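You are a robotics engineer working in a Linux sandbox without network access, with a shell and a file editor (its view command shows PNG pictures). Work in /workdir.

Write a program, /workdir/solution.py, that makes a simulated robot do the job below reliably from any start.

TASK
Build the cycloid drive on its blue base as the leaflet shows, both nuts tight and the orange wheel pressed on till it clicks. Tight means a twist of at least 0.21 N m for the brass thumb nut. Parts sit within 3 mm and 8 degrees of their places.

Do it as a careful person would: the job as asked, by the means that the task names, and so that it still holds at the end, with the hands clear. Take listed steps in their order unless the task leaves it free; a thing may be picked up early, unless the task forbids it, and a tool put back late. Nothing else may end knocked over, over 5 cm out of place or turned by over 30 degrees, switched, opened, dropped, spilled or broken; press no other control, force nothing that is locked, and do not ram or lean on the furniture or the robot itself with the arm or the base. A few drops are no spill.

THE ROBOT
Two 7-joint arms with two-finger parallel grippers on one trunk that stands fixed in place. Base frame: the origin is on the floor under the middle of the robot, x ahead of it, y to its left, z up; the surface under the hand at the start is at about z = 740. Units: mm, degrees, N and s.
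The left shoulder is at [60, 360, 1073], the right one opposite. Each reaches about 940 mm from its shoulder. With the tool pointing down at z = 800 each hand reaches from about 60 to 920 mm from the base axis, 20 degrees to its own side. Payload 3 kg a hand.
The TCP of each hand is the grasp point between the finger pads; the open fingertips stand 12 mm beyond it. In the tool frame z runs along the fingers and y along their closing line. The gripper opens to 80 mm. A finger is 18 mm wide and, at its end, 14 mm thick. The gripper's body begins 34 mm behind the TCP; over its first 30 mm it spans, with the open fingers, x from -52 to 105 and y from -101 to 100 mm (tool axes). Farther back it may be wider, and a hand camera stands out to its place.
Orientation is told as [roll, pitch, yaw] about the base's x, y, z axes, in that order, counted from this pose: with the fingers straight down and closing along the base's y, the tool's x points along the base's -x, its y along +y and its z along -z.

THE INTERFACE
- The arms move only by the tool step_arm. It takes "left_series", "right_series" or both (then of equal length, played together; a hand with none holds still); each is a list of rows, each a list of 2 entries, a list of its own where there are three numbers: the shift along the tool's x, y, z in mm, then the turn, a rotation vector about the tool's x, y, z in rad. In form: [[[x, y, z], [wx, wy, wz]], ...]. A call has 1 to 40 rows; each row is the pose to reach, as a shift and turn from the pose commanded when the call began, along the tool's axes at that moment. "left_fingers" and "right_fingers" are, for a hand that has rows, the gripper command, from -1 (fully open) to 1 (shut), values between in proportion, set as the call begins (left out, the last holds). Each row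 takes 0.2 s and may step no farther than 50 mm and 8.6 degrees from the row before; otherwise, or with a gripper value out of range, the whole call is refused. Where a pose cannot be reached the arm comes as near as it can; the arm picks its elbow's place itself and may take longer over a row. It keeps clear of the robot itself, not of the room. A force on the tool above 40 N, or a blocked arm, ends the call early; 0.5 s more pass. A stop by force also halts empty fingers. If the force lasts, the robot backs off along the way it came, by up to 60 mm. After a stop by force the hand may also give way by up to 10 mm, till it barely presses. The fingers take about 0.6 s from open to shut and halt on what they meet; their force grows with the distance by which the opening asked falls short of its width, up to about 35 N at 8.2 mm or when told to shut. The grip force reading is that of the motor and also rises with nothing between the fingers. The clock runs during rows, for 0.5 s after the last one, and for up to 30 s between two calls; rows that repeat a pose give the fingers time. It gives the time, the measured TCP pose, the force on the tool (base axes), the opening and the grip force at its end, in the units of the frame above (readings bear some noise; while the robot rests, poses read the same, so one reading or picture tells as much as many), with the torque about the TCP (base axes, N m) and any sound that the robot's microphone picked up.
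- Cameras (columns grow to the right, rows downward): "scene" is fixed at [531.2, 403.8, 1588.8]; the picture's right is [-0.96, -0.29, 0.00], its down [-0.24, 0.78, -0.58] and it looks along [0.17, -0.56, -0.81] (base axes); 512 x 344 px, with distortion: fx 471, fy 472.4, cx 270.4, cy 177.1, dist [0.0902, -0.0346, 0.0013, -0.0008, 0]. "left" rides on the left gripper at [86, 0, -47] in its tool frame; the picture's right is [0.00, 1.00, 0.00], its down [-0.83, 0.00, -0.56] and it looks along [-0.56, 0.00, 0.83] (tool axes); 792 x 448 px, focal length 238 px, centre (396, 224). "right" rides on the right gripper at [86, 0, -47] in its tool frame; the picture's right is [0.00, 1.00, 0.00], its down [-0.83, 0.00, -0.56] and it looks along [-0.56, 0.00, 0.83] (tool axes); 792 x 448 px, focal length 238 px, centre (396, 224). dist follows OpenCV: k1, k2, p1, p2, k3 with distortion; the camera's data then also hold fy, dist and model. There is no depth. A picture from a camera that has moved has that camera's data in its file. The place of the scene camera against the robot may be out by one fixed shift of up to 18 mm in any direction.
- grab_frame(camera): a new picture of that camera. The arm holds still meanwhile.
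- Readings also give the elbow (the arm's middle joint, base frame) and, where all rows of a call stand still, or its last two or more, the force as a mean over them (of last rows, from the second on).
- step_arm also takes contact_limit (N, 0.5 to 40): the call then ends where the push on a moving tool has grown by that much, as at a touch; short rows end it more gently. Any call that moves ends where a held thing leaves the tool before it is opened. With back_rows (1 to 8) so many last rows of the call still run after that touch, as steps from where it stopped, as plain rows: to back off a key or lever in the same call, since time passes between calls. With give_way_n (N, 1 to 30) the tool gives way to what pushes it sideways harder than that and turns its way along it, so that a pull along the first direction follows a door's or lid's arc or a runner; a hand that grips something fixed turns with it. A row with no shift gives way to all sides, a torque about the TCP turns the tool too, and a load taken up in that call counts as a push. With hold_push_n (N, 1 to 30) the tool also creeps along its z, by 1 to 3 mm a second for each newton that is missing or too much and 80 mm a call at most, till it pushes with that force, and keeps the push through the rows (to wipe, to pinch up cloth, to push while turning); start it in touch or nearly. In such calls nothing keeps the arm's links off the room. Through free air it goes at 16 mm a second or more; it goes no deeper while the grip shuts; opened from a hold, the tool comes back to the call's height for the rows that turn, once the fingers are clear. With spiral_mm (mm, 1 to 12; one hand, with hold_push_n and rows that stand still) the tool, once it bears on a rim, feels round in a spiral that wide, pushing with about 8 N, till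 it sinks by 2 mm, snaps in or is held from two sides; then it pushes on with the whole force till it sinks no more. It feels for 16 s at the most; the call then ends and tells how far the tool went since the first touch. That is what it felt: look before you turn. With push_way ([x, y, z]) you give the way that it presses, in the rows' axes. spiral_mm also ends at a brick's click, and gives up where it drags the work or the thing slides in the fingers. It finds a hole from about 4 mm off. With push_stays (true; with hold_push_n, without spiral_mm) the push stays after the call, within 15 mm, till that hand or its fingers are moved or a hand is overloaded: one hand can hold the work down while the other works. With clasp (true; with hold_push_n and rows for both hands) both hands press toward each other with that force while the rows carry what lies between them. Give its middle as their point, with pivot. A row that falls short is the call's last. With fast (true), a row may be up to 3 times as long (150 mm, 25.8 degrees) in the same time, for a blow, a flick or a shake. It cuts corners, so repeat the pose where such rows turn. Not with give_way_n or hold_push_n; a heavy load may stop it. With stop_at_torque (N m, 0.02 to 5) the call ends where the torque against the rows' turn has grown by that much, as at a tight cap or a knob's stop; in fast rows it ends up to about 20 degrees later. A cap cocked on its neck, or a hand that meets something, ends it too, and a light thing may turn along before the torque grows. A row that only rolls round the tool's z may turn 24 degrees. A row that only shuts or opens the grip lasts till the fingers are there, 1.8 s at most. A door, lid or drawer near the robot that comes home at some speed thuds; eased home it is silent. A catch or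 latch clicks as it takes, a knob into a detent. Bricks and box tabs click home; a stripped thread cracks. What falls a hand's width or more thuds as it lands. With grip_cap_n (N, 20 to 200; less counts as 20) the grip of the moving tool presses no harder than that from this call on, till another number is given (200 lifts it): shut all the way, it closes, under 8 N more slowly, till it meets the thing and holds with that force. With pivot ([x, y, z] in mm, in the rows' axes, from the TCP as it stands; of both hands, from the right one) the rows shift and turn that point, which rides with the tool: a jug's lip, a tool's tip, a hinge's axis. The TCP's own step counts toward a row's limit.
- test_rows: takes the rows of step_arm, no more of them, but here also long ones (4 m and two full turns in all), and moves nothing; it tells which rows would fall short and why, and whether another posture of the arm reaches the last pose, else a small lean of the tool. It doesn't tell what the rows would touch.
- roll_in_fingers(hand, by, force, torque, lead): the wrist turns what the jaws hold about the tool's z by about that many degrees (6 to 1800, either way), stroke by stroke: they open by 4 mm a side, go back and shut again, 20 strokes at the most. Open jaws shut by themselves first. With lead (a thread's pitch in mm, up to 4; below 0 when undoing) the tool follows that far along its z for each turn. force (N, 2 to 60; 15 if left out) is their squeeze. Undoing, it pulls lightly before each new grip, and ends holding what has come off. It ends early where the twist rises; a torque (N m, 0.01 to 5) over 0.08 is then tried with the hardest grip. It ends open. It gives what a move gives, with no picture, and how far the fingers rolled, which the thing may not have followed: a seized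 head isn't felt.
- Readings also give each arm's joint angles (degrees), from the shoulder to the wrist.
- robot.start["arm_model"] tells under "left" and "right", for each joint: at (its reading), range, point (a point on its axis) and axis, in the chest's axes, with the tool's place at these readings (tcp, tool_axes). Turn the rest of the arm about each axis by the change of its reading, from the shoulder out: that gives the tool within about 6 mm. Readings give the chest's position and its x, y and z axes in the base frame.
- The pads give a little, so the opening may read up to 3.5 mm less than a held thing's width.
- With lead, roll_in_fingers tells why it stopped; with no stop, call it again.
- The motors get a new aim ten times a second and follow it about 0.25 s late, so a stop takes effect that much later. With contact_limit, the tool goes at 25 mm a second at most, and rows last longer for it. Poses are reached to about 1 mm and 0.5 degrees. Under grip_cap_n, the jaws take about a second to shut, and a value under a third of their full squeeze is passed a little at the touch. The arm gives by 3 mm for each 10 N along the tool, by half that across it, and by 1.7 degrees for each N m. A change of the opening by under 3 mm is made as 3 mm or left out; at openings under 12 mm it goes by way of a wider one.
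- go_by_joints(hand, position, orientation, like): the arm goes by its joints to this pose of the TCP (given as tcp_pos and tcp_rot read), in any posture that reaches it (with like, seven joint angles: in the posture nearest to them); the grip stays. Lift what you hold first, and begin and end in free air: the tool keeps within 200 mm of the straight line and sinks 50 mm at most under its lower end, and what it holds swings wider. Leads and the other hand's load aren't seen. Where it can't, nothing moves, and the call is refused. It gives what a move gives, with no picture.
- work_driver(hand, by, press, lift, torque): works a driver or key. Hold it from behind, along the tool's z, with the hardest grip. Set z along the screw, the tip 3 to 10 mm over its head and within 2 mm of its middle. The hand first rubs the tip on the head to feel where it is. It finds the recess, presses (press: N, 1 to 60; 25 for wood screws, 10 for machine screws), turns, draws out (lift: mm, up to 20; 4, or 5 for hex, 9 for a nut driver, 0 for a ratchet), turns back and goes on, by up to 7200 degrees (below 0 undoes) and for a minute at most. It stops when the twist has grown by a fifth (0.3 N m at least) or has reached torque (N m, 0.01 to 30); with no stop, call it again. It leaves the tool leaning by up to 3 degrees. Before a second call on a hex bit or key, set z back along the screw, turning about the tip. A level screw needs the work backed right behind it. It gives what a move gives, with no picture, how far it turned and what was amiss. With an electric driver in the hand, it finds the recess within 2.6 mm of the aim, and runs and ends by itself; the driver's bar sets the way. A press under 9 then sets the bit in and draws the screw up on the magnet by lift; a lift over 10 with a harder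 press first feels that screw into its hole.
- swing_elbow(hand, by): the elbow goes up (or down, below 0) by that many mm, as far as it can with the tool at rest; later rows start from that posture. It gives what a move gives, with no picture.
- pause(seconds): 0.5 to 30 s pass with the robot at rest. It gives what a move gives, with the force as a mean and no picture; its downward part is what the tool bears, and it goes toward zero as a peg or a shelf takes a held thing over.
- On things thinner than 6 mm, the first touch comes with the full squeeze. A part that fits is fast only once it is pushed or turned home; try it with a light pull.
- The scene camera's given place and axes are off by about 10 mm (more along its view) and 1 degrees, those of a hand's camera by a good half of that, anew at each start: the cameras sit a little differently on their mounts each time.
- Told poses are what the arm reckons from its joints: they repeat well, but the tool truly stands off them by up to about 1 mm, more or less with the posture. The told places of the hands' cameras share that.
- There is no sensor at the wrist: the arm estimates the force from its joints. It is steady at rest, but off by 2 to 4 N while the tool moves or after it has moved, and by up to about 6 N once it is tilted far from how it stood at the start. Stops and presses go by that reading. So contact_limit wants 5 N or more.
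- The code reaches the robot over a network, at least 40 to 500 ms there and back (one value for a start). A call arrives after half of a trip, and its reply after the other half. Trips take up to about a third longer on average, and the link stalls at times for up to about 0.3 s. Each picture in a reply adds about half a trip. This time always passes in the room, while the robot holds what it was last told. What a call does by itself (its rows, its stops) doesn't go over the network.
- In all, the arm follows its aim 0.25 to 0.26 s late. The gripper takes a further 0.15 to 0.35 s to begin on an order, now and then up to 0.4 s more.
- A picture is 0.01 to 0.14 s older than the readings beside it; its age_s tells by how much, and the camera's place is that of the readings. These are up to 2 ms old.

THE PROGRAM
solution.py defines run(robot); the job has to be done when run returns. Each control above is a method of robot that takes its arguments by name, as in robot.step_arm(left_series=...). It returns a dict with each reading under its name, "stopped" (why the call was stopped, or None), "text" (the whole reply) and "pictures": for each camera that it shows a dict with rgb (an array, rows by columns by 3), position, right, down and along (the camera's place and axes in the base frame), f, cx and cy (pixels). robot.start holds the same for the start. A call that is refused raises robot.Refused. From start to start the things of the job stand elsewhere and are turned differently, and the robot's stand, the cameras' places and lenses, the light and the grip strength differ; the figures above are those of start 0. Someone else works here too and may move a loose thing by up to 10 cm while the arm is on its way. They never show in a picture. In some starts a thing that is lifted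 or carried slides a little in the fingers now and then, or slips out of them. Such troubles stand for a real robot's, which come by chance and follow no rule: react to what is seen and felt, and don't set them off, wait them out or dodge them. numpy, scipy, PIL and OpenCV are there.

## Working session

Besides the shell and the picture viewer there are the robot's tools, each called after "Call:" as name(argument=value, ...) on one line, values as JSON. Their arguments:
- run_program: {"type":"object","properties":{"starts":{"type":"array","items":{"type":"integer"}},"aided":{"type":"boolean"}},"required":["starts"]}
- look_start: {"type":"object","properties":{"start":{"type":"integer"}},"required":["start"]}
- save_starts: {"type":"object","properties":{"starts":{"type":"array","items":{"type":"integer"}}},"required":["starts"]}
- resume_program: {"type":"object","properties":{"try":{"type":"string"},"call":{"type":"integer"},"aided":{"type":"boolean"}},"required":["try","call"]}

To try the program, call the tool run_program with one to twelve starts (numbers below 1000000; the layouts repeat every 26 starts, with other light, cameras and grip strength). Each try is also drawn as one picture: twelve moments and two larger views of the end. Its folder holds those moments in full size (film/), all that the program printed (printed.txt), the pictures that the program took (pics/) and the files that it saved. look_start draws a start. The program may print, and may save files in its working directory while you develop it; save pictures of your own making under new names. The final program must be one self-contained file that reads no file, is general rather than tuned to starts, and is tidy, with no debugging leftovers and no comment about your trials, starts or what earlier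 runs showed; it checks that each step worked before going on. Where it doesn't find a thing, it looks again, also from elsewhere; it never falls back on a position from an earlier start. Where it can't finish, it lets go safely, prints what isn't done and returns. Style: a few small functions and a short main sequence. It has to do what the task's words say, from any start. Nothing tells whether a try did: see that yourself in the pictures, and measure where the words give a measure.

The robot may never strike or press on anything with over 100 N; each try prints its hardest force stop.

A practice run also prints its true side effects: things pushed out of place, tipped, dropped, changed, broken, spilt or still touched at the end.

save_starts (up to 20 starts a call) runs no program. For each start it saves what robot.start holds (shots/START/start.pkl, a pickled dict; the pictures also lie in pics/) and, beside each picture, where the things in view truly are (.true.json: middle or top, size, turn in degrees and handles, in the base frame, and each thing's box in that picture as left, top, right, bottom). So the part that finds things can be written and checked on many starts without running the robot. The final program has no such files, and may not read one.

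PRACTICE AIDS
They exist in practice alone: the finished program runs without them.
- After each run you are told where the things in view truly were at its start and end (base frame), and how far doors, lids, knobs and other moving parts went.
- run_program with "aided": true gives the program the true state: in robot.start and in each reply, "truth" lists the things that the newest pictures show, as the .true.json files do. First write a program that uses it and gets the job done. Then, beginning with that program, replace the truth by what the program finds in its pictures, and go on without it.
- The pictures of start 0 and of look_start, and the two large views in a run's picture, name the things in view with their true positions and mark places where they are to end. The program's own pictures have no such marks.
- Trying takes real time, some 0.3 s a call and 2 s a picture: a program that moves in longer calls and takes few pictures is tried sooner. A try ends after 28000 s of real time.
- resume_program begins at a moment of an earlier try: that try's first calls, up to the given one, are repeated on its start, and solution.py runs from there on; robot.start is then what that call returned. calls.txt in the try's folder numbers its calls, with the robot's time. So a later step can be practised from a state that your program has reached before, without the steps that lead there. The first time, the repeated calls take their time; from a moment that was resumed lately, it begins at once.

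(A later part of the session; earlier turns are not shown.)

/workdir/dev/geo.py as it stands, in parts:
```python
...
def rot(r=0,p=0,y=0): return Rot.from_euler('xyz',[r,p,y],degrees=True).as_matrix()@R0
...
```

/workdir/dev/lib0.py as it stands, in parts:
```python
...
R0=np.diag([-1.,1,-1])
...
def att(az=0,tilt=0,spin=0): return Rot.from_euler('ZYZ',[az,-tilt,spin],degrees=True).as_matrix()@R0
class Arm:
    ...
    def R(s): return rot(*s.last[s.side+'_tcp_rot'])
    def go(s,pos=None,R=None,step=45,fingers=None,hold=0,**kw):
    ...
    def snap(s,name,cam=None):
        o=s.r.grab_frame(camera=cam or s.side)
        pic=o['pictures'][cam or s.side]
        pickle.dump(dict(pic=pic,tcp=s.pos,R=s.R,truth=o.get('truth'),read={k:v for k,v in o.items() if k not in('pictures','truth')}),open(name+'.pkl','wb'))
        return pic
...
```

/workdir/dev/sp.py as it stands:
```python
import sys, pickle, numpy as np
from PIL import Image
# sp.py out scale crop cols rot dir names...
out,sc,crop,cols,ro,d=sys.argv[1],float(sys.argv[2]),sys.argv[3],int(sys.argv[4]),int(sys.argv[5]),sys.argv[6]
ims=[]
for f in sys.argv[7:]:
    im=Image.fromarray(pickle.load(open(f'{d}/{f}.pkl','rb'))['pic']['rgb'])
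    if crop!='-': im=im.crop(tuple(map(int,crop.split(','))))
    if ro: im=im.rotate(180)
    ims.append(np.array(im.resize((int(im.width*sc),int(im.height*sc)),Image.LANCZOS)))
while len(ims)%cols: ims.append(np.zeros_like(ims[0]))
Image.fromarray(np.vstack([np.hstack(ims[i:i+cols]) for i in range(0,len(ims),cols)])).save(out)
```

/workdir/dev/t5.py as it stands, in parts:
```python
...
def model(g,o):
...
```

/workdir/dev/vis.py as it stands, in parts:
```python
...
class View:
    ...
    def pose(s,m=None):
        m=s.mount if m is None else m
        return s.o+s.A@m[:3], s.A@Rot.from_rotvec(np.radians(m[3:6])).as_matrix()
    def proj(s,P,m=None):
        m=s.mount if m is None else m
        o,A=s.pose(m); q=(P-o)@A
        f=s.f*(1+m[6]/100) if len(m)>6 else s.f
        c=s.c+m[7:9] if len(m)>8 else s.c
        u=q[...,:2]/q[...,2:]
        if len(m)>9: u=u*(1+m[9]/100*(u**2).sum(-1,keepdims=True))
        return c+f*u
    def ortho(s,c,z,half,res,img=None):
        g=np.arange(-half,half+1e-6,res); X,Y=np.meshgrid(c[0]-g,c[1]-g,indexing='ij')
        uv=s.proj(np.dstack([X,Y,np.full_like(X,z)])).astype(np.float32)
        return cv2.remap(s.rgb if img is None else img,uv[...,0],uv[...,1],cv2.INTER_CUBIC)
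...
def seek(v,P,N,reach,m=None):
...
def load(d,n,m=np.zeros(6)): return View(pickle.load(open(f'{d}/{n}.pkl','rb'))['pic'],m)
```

View /workdir/pics/a.png

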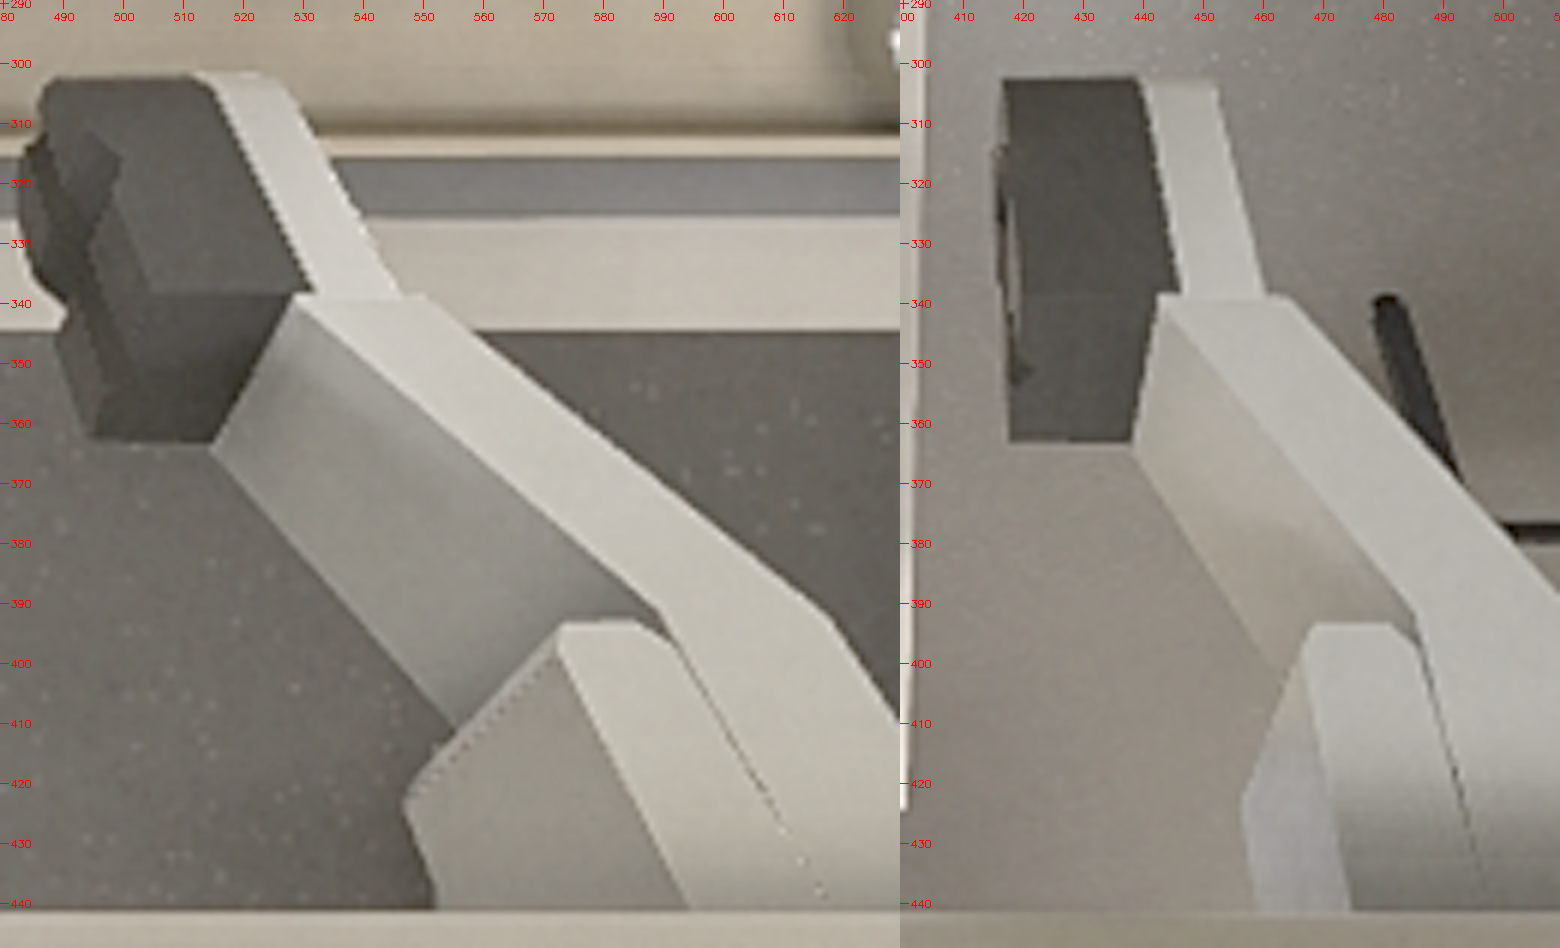

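View /workdir/pics/b.png

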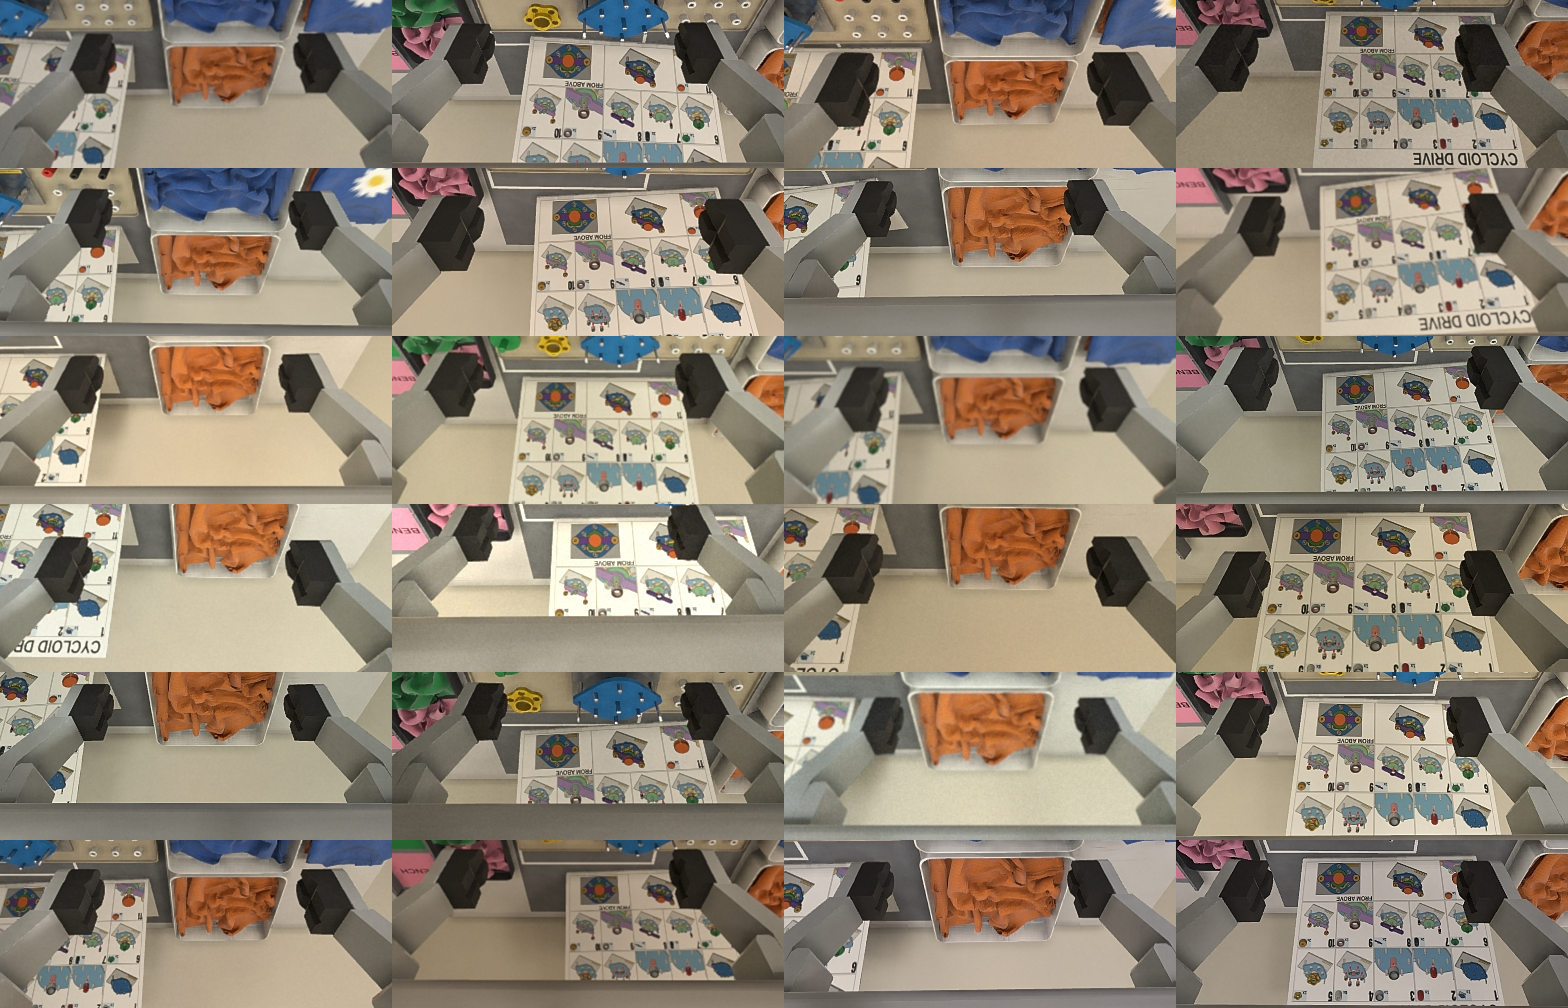

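```bash
cd /workdir; cat > dev/t9.py <<'E'
import sys; sys.path.insert(0,'dev')
from vis import *
np.set_printoptions(precision=2,suppress=True,linewidth=200)
from PIL import Image
A='runs/004_start0'
m=np.array([2.88,-0.19,-5.83,0.1,-0.46,0.53])
for n in ('nut_far','own20','base_a0','cam_top'):
    d=pickle.load(open(f'{A}/{n}.pkl','rb')); v=load(A,n)
    print(d['R'].T@(v.o-d['tcp']),(d['R'].T@v.A).round(4).tolist(),np.degrees(np.arctan2(-(d['R'].T@v.A)[0,2],(d['R'].T@v.A)[2,2])))
t=np.radians(34.2)
def toolview(n):
    v=load(A,n,m); v.o=np.array([86.,0,-47]); v.A=np.array([[0,1,0],[-np.cos(t),0,-np.sin(t)],[-np.sin(t),0,np.cos(t)]]).T; return v
v=toolview('nut_far'); o,R=v.pose()
for a,b,y in [(488.5,416.5,302.5),(514.5,439.5,303.5),(532,446.5,338.3),(494.5,417.5,363),(514.7,438,363.2),(525.5,452,303),(545.5,459.5,338.5),(550.5,464,338.7),(528.5,442.5,338.5),(589.5,485.5,391),(573,468,393.2),(585,481,393),(546.5,456,422)]:
    dd=237.9*29.95/(a-b); print((a,y),o+R@np.array([(a-396)/237.9,(y-224)/237.9,1])*dd-[0,40,0])
E
python3 dev/t9.py
```

```text
[ 84.97  -0.18 -47.99] [[0.0016, -0.8252, -0.5649], [1.0, 0.0017, 0.0004], [0.0006, -0.5649, 0.8252]] 34.39441779751965
[ 86.18   0.78 -47.45] [[0.001, -0.827, -0.5622], [1.0, 0.0008, 0.0006], [-0.0001, -0.5622, 0.827]] 34.204950153867365
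[ 86.51  -0.76 -46.44] [[0.0021, -0.8264, -0.5631], [1.0, 0.002, 0.0008], [0.0005, -0.5631, 0.8264]] 34.26730440117794
[ 84.94   0.26 -47.68] [[0.0024, -0.8259, -0.5638], [1.0, 0.0021, 0.0012], [0.0002, -0.5638, 0.8259]] 34.31797567341189
(488.5, 302.5) [ 6.45  0.26 11.98]
(514.5, 303.5) [9.32 9.14 9.22]
(532, 338.3) [ 8.99  9.48 -5.09]
(494.5, 363) [-7.67 -0.05 -5.35]
(514.7, 363.2) [-8.21  7.98 -5.2 ]
(525.5, 303) [ 7.79 14.57 10.59]
(545.5, 338.5) [ 9.34 13.91 -5.39]
(550.5, 338.7) [ 9.72 15.34 -5.7 ]
(528.5, 338.5) [ 9.41  7.99 -5.4 ]
(589.5, 391) [ 10.53  17.61 -21.87]
(573, 393.2) [ 10.82  12.37 -22.51]
(585, 393) [ 10.07  16.3  -22.19]
(546.5, 422) [ -9.56  11.44 -23.19]
```

```bash
cd /workdir; cat > dev/t9b.py <<'E'
import sys; sys.path.insert(0,'dev')
from vis import *
from geo import rot
np.set_printoptions(precision=2,suppress=True,linewidth=200)
A='runs/004_start0'
for n in ('nut_far','own20','base_a0','cam_top','base_a90','hub_top','disc_top'):
    d=pickle.load(open(f'{A}/{n}.pkl','rb')); v=load(A,n); r=d['read']; p=np.array(r['right_tcp_pos']); R=rot(*r['right_tcp_rot'])
    print(p-d['tcp'],R.T@(v.o-p),np.degrees(np.arctan2(-(R.T@v.A)[0,2],(R.T@v.A)[2,2])),d['pic']['age_s'])
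print(r['text'])
E
python3 dev/t9b.py;  python3 dev/sp.py pics/a.png 1 - 2 0 runs/004_start0 hub_far hub_top tbear_top tbear_far
```

```text
Traceback (most recent call last):
  File "/workdir/dev/t9b.py", line 7, in <module>
    d=pickle.load(open(f'{A}/{n}.pkl','rb')); v=load(A,n); r=d['read']; p=np.array(r['right_tcp_pos']); R=rot(*r['right_tcp_rot'])
                                                                                   ~^^^^^^^^^^^^^^^^^
KeyError: 'right_tcp_pos'
```

View /workdir/pics/a.png

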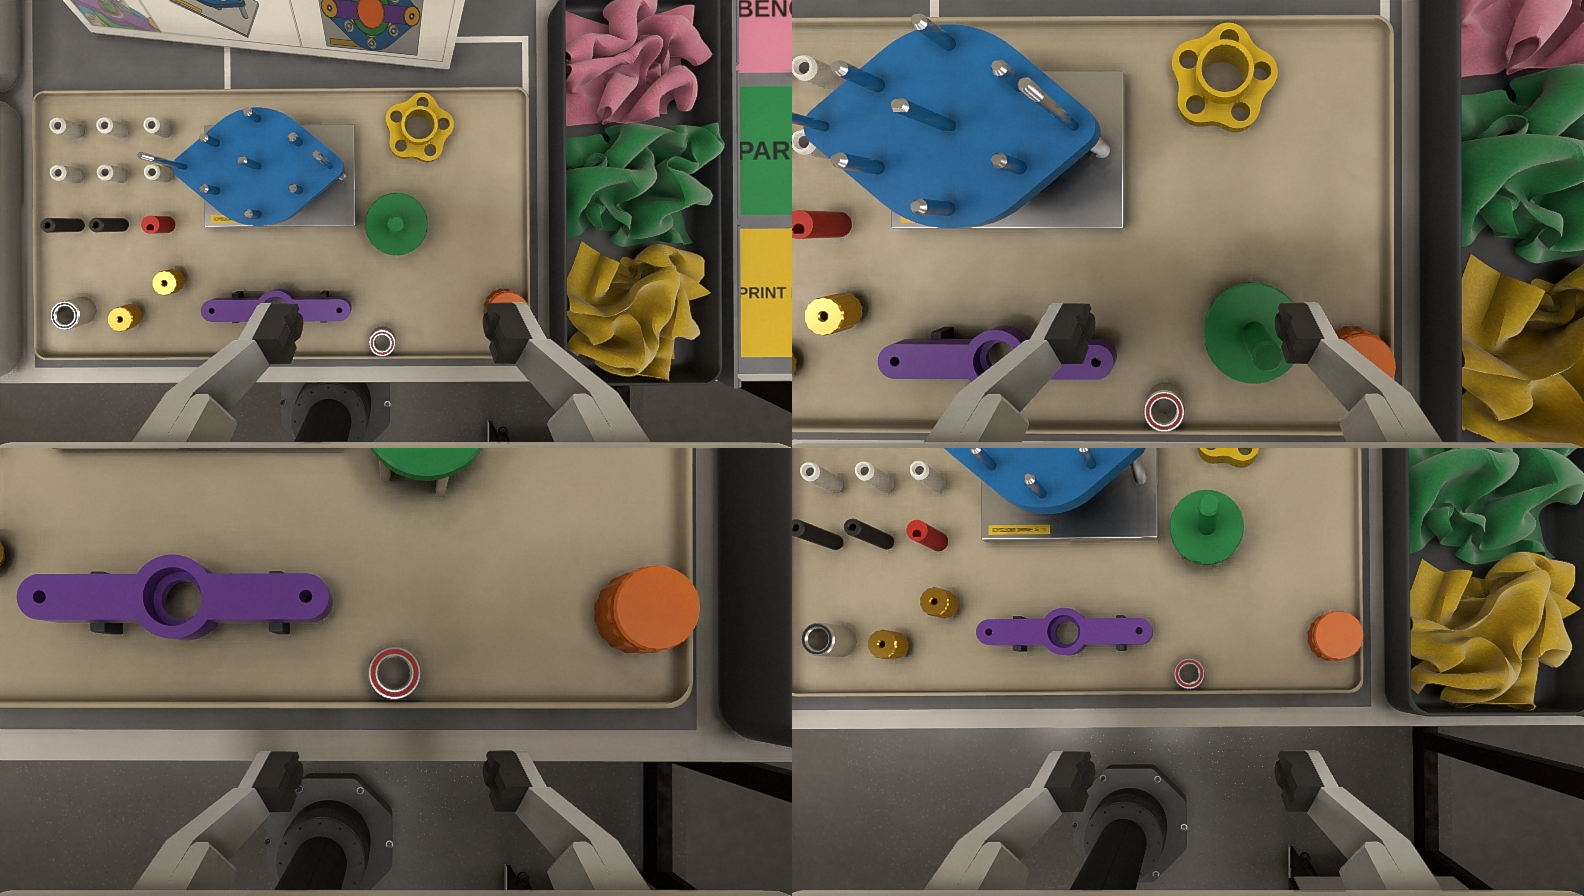

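```bash
cd /workdir; cat dev/lib0.py > solution.py; cat >> solution.py <<'E'
def run(robot):
    a=Arm(robot,'right')
    a.go([700,-125,950],att(0,0,0)); a.go([790,-125,870],att(0,0,0)); a.snap('m0'); a.snap('m1')
    a.last=robot.pause(seconds=2); a.snap('m2')
    i=3
    for d in [(0.3,0,0)]*3+[(0,0.3,0)]*3+[(-1,0,0),(0,-1,0),(0,0,-1),(5,0,0),(-5,0,0),(0,0,20),(0,0,-20)]:
        a.last=robot.step_arm(right_series=[[list(R0@d),[0,0,0]]]); a.snap(f'm{i}'); i+=1
E
```

```text
(no output)
```

Call:
run_program(starts=[0])

```text
start 0: the program ran to its end; ended at 19 s after 32 calls; force stops 0; side effects: none; picture: runs/006_start0/film.png
truly, at the start (base frame, mm): ring roller middle [845.0, 115.0, 755.0], turned -90.0 degrees; ring roller middle [845.0, 63.0, 755.0], turned -90.0 degrees; ring roller middle [845.0, 11.0, 755.0], turned -90.0 degrees; ring roller middle [793.0, 115.0, 755.0], turned -90.0 degrees; ring roller middle [793.0, 63.0, 755.0], turned -90.0 degrees; ring roller middle [793.0, 11.0, 755.0], turned -90.0 degrees; bridge spacer middle [735.0, 115.0, 759.0], turned -90.0 degrees; bridge spacer middle [735.0, 63.0, 759.0], turned -90.0 degrees; eccentric cam middle [735.0, 11.0, 755.0], turned -90.0 degrees; cam bearing middle [635.0, 110.0, 754.0], turned 180.0 degrees; lobed disc middle [841.0, -285.0, 755.0], turned -63.0 degrees; output hub middle [734.0, -258.0, 771.0], turned 2.0 degrees; bearing bridge middle [640.0, -125.0, 760.0], turned -90.0 degrees; top bearing middle [600.0, -241.0, 751.0], turned 93.0 degrees; brass thumb nut middle [630.0, 50.0, 753.0], turned 180.0 degrees; brass thumb nut middle [670.0, 0.0, 753.0], turned 180.0 degrees
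truly, at the end (base frame, mm): ring roller middle [845.0, 115.0, 755.0], turned -90.0 degrees; ring roller middle [845.0, 63.0, 755.0], turned -90.0 degrees; ring roller middle [845.0, 11.0, 755.0], turned -90.0 degrees; ring roller middle [793.0, 115.0, 755.0], turned -90.0 degrees; ring roller middle [793.0, 63.0, 755.0], turned -90.0 degrees; ring roller middle [793.0, 11.0, 755.0], turned -90.0 degrees; bridge spacer middle [735.0, 115.0, 759.0], turned -90.0 degrees; bridge spacer middle [735.0, 63.0, 759.0], turned -90.0 degrees; eccentric cam middle [735.0, 11.0, 755.0], turned -90.0 degrees; cam bearing middle [635.0, 110.0, 754.0], turned 180.0 degrees; lobed disc middle [841.0, -285.0, 755.0], turned -63.0 degrees; output hub middle [734.0, -258.0, 771.0], turned 2.0 degrees; bearing bridge middle [640.0, -125.0, 760.0], turned -90.0 degrees; top bearing middle [600.0, -241.0, 751.0], turned 93.0 degrees; brass thumb nut middle [630.0, 50.0, 753.0], turned 180.0 degrees; brass thumb nut middle [670.0, 0.0, 753.0], turned 180.0 degrees
right go [ 700. -125.  950.] err [-0.2 -0.1 -0.4] [-0.1  0.2 -0.1] F [0.4, -0.1, -0.8] open 80.0 0.0 None [16.0, 30.4, 5.0, 93.8, -3.0, 56.2, 22.1]
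right go [ 790. -125.  870.] err [0.4 1.2 0.3] [-0.1  0.1 -0.1] F [0.8, -0.7, -1.1] open 80.0 0.0 None [15.5, 54.1, 3.8, 64.9, -3.6, 61.2, 19.5]
```

```bash
cd /workdir; cat > dev/t10.py <<'E'
import sys; sys.path.insert(0,'dev')
from vis import *
from geo import rot
np.set_printoptions(precision=2,suppress=True,linewidth=200)
names,g,m,dm=pickle.load(open('dev/ba0.pkl','rb'))
exec(open('dev/t5.py').read().split('keys=list(G)')[1].split('x=np.r_')[0])
def blue(v):
    u=View.__new__(View); u.__dict__=dict(v.__dict__); i=v.img; b=(i[...,2]-i[...,0])/(i.sum(2)+30)*200; u.img=np.dstack([b,b,b]); return u
D='runs/006_start0'; v0=load(D,'m0',m)
cmd=np.cumsum([(0,0,0)]*3+[(0.3,0,0)]*3+[(0,0.3,0)]*3+[(-1,0,0),(0,-1,0),(0,0,-1),(5,0,0),(-5,0,0),(0,0,20),(0,0,-20)],0)
for i in range(16):
    d=pickle.load(open(f'{D}/m{i}.pkl','rb')); v=load(D,f'm{i}',m); told=v.o.copy(); At=v.A; v.A=v0.A; b=blue(v); x=np.zeros(3)
    P,N=model(g,v.o); P,N=P[:-72],N[:-72]
    for re in (4,2,1.5):
        q,n,w=seek(b,P-x,N,re); x=least_squares(lambda x:((v.proj(P-x)-q)*n).sum(1)*w,x,loss='cauchy',f_scale=.4).x
    if i==0: t0,c0,s0=d['tcp'],told,told+x
    print(i,'cmd',cmd[i],'tcp',d['tcp']-t0,'cam',told-c0,'seen',told+x-s0,'camrot',np.degrees(Rot.from_matrix(At@v0.A.T).as_rotvec()),np.degrees(Rot.from_matrix(d['R']@np.diag([-1,1,-1])).as_rotvec()), d['R'].T@(told-d['tcp']))
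E
python3 dev/t10.py
```

```text
0 cmd [0. 0. 0.] tcp [0. 0. 0.] cam [0. 0. 0.] seen [0. 0. 0.] camrot [0. 0. 0.] [-0.1  0.1 -0.1] [ 86.68  -0.73 -47.75]
1 cmd [0. 0. 0.] tcp [0. 0. 0.] cam [0.1 0.1 0.1] seen [0.16 0.21 0.52] camrot [ 0.01 -0.03 -0.  ] [-0.1  0.1 -0.1] [ 86.58  -0.63 -47.85]
2 cmd [0. 0. 0.] tcp [-0.1  0.1  0.4] cam [0.  0.1 0.1] seen [0.01 0.2  0.5 ] camrot [ 0.02 -0.04 -0.01] [ 0.   0.  -0.1] [ 86.5   -0.65 -47.6 ]
3 cmd [0.3 0.  0. ] tcp [-0.1  0.1  0.4] cam [0.  0.1 0.1] seen [0.01 0.18 0.5 ] camrot [ 0.02 -0.04 -0.01] [ 0.   0.  -0.1] [ 86.5   -0.65 -47.6 ]
4 cmd [0.6 0.  0. ] tcp [1.  0.1 0.5] cam [1.1 0.5 0. ] seen [0.86 0.47 0.39] camrot [ 0.01 -0.01 -0.  ] [-0.1  0.  -0.1] [ 86.5   -0.33 -47.4 ]
5 cmd [0.9 0.  0. ] tcp [1.1 0.1 0.6] cam [1.1 0.5 0. ] seen [0.97 0.49 0.47] camrot [ 0.01 -0.03 -0.  ] [ 0.   0.  -0.1] [ 86.6   -0.25 -47.3 ]
6 cmd [0.9 0.3 0. ] tcp [1.1 0.1 0.5] cam [1.1 0.5 0. ] seen [0.97 0.49 0.45] camrot [ 0.01 -0.03 -0.  ] [ 0.   0.  -0.1] [ 86.6   -0.25 -47.4 ]
7 cmd [0.9 0.6 0. ] tcp [1.1 0.2 0.6] cam [1.1 0.5 0. ] seen [0.97 0.49 0.45] camrot [ 0.01 -0.03 -0.  ] [ 0.   0.  -0.1] [ 86.6   -0.35 -47.3 ]
8 cmd [0.9 0.9 0. ] tcp [1.1 0.2 0.5] cam [1.1 0.5 0. ] seen [0.97 0.48 0.46] camrot [ 0.01 -0.03 -0.01] [ 0.   0.  -0.1] [ 86.6   -0.35 -47.4 ]
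9 cmd [-0.1  0.9  0. ] tcp [-0.1  1.   0.6] cam [-0.3  1.   0.1] seen [-0.2   1.23  0.53] camrot [ 0.02 -0.07  0.01] [ 0.   0.  -0.1] [ 86.8   -0.65 -47.4 ]
10 cmd [-0.1 -0.1  0. ] tcp [ 0.4 -0.3  0.5] cam [ 0.1 -0.1  0.1] seen [0.04 0.13 0.51] camrot [ 0.03 -0.04 -0.01] [ 0.   0.  -0.1] [ 86.9   -0.45 -47.5 ]
11 cmd [-0.1 -0.1 -1. ] tcp [ 0.1 -0.3 -0.6] cam [ 0.3  0.  -1.1] seen [ 0.1   0.15 -0.62] camrot [ 0.02 -0.04 -0.01] [ 0.   0.  -0.1] [ 86.4   -0.35 -47.4 ]
12 cmd [ 4.9 -0.1 -1. ] tcp [ 4.5 -0.2 -1.6] cam [ 4.7 -0.1 -1.6] seen [ 4.53 -0.01 -1.49] camrot [ 0.    0.   -0.01] [-0.1  0.1 -0.1] [ 86.48  -0.63 -47.75]
13 cmd [-0.1 -0.1 -1. ] tcp [ 0.3 -0.6 -0.2] cam [ 0.4 -0.2 -0.6] seen [ 0.26 -0.09 -0.13] camrot [ 0.03 -0.09  0.  ] [ 0.   0.  -0.1] [ 86.5   -0.25 -47.5 ]
14 cmd [-0.1 -0.1 19. ] tcp [-0.1 -0.7 18.7] cam [-0.1 -0.5 18.9] seen [-0.26 -0.46 19.02] camrot [ 0.03 -0.05 -0.01] [-0.1  0.  -0.1] [ 86.6   -0.54 -48.1 ]
15 cmd [-0.1 -0.1 -1. ] tcp [ 0.3 -0.7  0.4] cam [ 0.4 -0.4 -0.6] seen [ 0.25 -0.17  0.44] camrot [ 0.02 -0.04 -0.  ] [-0.  -0.1 -0.1] [ 86.42  -0.35 -47.05]
```

```bash
cd /workdir; cat > dev/t11.py <<'E'
import sys; sys.path.insert(0,'dev')
from vis import *
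np.set_printoptions(precision=2,suppress=True,linewidth=200)
from PIL import Image
A='runs/004_start0'
m=np.array([2.88,-0.19,-5.83,0.1,-0.46,0.53])
t=np.radians(34.2)
def toolview(n):
    v=load(A,n,m); v.o=np.array([86.,0,-47]); v.A=np.array([[0,1,0],[-np.cos(t),0,-np.sin(t)],[-np.sin(t),0,np.cos(t)]]).T; return v
def seek2(v,p,q,reach):
    tt=q-p; n=np.c_[tt[:,1],-tt[:,0]]; n/=np.linalg.norm(n,axis=1,keepdims=True)
    k=np.arange(-reach-0.5,reach+0.51,0.25); q=p[:,None]+k[None,:,None]*n[:,None]
    pr=np.stack([map_coordinates(v.img[...,c],[q[...,1],q[...,0]],order=1,mode='nearest') for c in range(3)],-1)
    g=np.linalg.norm(pr[:,4:]-pr[:,:-4],axis=2); kk=k[2:-2]
    i=np.argmax(g*np.exp(-0.5*(kk/reach)**2),1); r=np.arange(len(p))
    w=np.clip(g-0.6*g[r,i][:,None],0,None)*(abs(kk[None]-kk[i][:,None])<1.3)
    d=(w*kk).sum(1)/(w.sum(1)+1e-9)
    return p+d[:,None]*n,n,np.clip(g[r,i]/25,0,1)
views=[('nut_far',80),('base_top2',80),('cbear_top',80),('own20',20.1),('own0',0)]
V=[(toolview(n),o) for n,o in views]
# params: w near x, far x, tip z, top z, y at tip, y at top(near), y seam near, y seam far, outer y tip, outer y top, knee y, knee z, cam x
x=np.array([8.8,-8.4,10.8,-5.3,9,9.3,7.9,7.9,14.2,14.2, 0.])
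def segs(x):
    xn,xf,zt,zp,y1,y2,y3,y4,y5,y6,cx=x
    return [((xn,2,zt),(xn,7,zt)),((xn,y1,zt-2),(xn,y2,zp+1.5)),((xn-1.5,y3,zp),(xf+1.5,y4,zp)),((xf,1.5,zp),(xf,6.5,zp)),((xn,y5,zt-2),(xn,y6,zp+1.5))]
def pts(x,o):
    P=[];Q=[]
    for a,b in segs(x):
        for s in (1,-1):
            f=np.linspace(0,1,10)[:,None]; p=np.array(a)*(1-f)+np.array(b)*f; q=p+0.01*(np.array(b)-a)
            P.append((p+[0,o/2,0])*[1,s,1]+[0,x[-1],0]); Q.append((q+[0,o/2,0])*[1,s,1]+[0,x[-1],0])
    return np.vstack(P),np.vstack(Q)
x=np.r_[x[:-1],m[3:],0]
def un(x): return np.r_[x[:10],x[-1]],np.r_[m[:3],x[10:13]]
for re in (4,3,2,1.5,1.5):
    g,mm=un(x); obs=[seek2(v,*[v.proj(p,mm) for p in pts(g,o)],re) for v,o in V]
    def f(x):
        g,mm=un(x); return np.concatenate([((v.proj(pts(g,o)[0],mm)-q)*n).sum(1)*w for (v,o),(q,n,w) in zip(V,obs)]+[(x[10:13]-m[3:])*[100,100,0.1]])
    r=least_squares(f,x,loss='cauchy',f_scale=.3); x=r.x; print(x,np.median(abs(r.fun)))
print(r.fun[:-3].reshape(len(V),10,10).mean(2))
E
python3 dev/t11.py
```

```text
[ 9.12 -7.64 10.18 -5.35  9.42  9.49  8.06  8.09 14.29 14.42  0.1  -0.46  0.32  0.16] 0.10058919034512837
[ 9.12 -7.68 10.18 -5.34  9.42  9.47  8.07  8.09 14.34 14.39  0.1  -0.46  0.31  0.17] 0.10744622025064775
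[ 9.17 -7.67 10.14 -5.34  9.4   9.45  8.07  8.09 14.31 14.36  0.1  -0.46  0.31  0.17] 0.10704498877558487
[ 9.15 -7.75 10.16 -5.31  9.41  9.46  8.1   8.12 14.32 14.38  0.1  -0.46  0.31  0.17] 0.10574806157359722
[ 9.13 -7.78 10.17 -5.29  9.42  9.47  8.12  8.14 14.33 14.38  0.1  -0.46  0.31  0.17] 0.1075364214927349
[[-0.02  0.03 -0.05 -0.13  0.04  0.01  0.02  0.03 -0.    0.1 ]
 [ 0.08  0.03 -0.06 -0.16 -0.04  0.03 -0.1   0.06 -0.07 -0.06]
 [ 0.18 -0.42 -0.06 -0.11  0.04  0.02  0.    0.01 -0.04  0.03]
 [-0.06  0.11 -0.1   0.23  0.1   0.1   0.01 -0.11  0.24  0.4 ]
 [-0.09  0.07  0.3  -0.97 -0.13 -0.03  0.02 -0.13  0.08 -1.09]]
```

```bash
cd /workdir; cat > dev/t12.py <<'E'
import sys; sys.path.insert(0,'dev')
from vis import *
import json
np.set_printoptions(precision=2,suppress=True,linewidth=200)
from PIL import Image
out={}; ims=[]
for i in range(26):
  s=pickle.load(open(f'shots/{i}/start.pkl','rb'))
  for cam in ('right','left'):
    v=View(s['pictures'][cam]); th=json.load(open(f'shots/{i}/pics/000_{cam}.true.json'))['things']
    b=[t for t in th if t['name']=='bearing bridge']
    if not b: continue
    y0=b[0]['centre'][1]
    o=v.ortho((720,y0-30),750,290,1.5)[90:300]
    tray=np.median(o[20:190,20:370].reshape(-1,3),0); out.setdefault('tray',[]).append(tray)
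    if cam=='right': ims.append(o)
    for t in th:
        l,tp,r,bt=t['box']; px=v.rgb[tp:bt+1,l:r+1].reshape(-1,3)/tray
        if len(px)<20: continue
        ch=px/px.sum(1,keepdims=True); sat=np.linalg.norm(ch-1/3,axis=1)*(px.sum(1)>0.8)
        if t['name'] in('ring roller',): k=px.sum(1)>np.percentile(px.sum(1),85)
        elif t['name'] in('bridge spacer','cam bearing'): k=px.sum(1)<np.percentile(px.sum(1),25)
        else: k=sat>=np.percentile(sat,75)
        out.setdefault(t['name'],[]).append(np.median(px[k],0))
for k,a in out.items():
    a=np.array(a); ch=a/a.sum(1,keepdims=True); print(k,len(a),'med',np.median(a,0),'lo',a.min(0),'hi',a.max(0),'chroma',np.median(ch,0),np.percentile(ch,3,axis=0),np.percentile(ch,97,axis=0))
ims=ims[:24]
Image.fromarray(np.vstack([np.hstack(ims[i:i+4]) for i in range(0,24,4)])).save('pics/a.png')
E
python3 dev/t12.py
```

```text
/workdir/dev/t12.py:20: RuntimeWarning: invalid value encountered in divide
  ch=px/px.sum(1,keepdims=True); sat=np.linalg.norm(ch-1/3,axis=1)*(px.sum(1)>0.8)
Traceback (most recent call last):
  File "/workdir/dev/t12.py", line 18, in <module>
    l,tp,r,bt=t['box']; px=v.rgb[tp:bt+1,l:r+1].reshape(-1,3)/tray
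              ~^^^^^^^
KeyError: 'box'
```

View /workdir/pics/a.png

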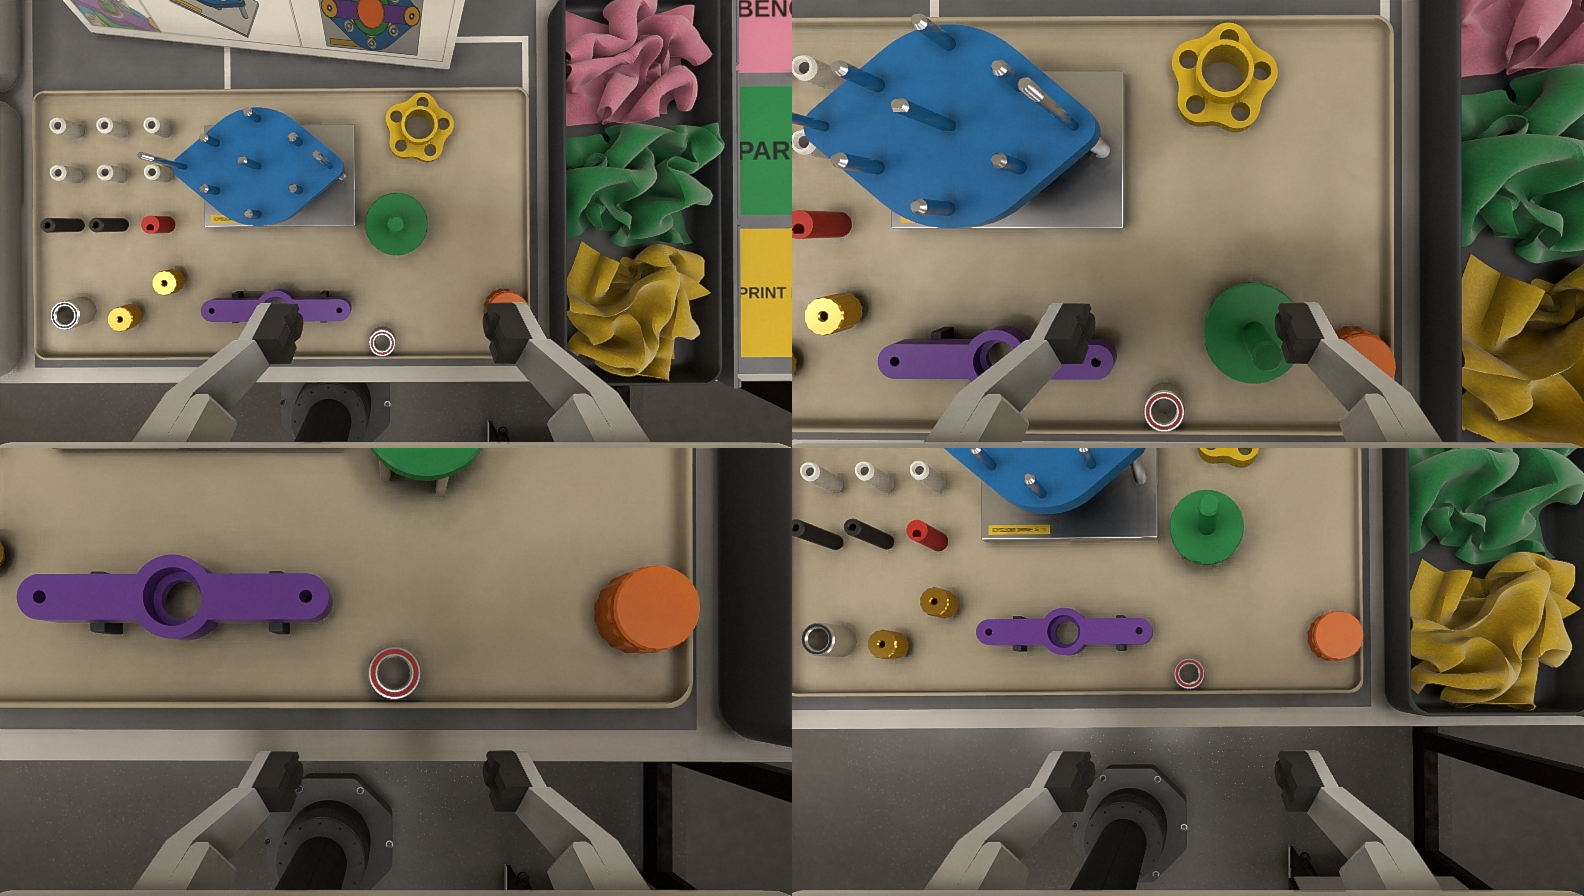

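```bash
cd /workdir; cat dev/lib0.py > solution.py; cat >> solution.py <<'E'
def run(robot):
    a=Arm(robot,'right'); l=Arm(robot,'left')
    y0=[t['centre'][1] for t in robot.start['truth'] if t['name']=='bearing bridge'][0]
    l.go([450,430,1050],att(0,0,0))
    a.go([680,y0-170,895],att(0,0,0)); a.snap('sv0')
    a.go([770,y0,900],att(0,0,0)); a.snap('sv1')
    a.go([680,y0+150,895],att(0,0,0)); a.snap('sv2')
    a.go([640,y0+200,815],att(0,0,0)); a.snap('sv3')
    a.go([640,y0+200,900],att(0,0,0))
    a.go([520,-430,1000],att(0,0,0))
    l.go([680,y0+150,920],att(-20,0,0)); l.snap('lv0')
    if abs(robot.start['left_tcp_pos'][0]-485)<0.5:
        l.go([560,100,1000],att(-90,56,0))
        for k,spin in enumerate((0,90,180,-90)):
            if spin==-90: a.go([560,-100,960],att(0,0,45))
            a.go([560,-100,960],att(0,0,spin)); l.last=a.last; l.snap(f'g{k}'); 
E
```

```text
(no output)
```

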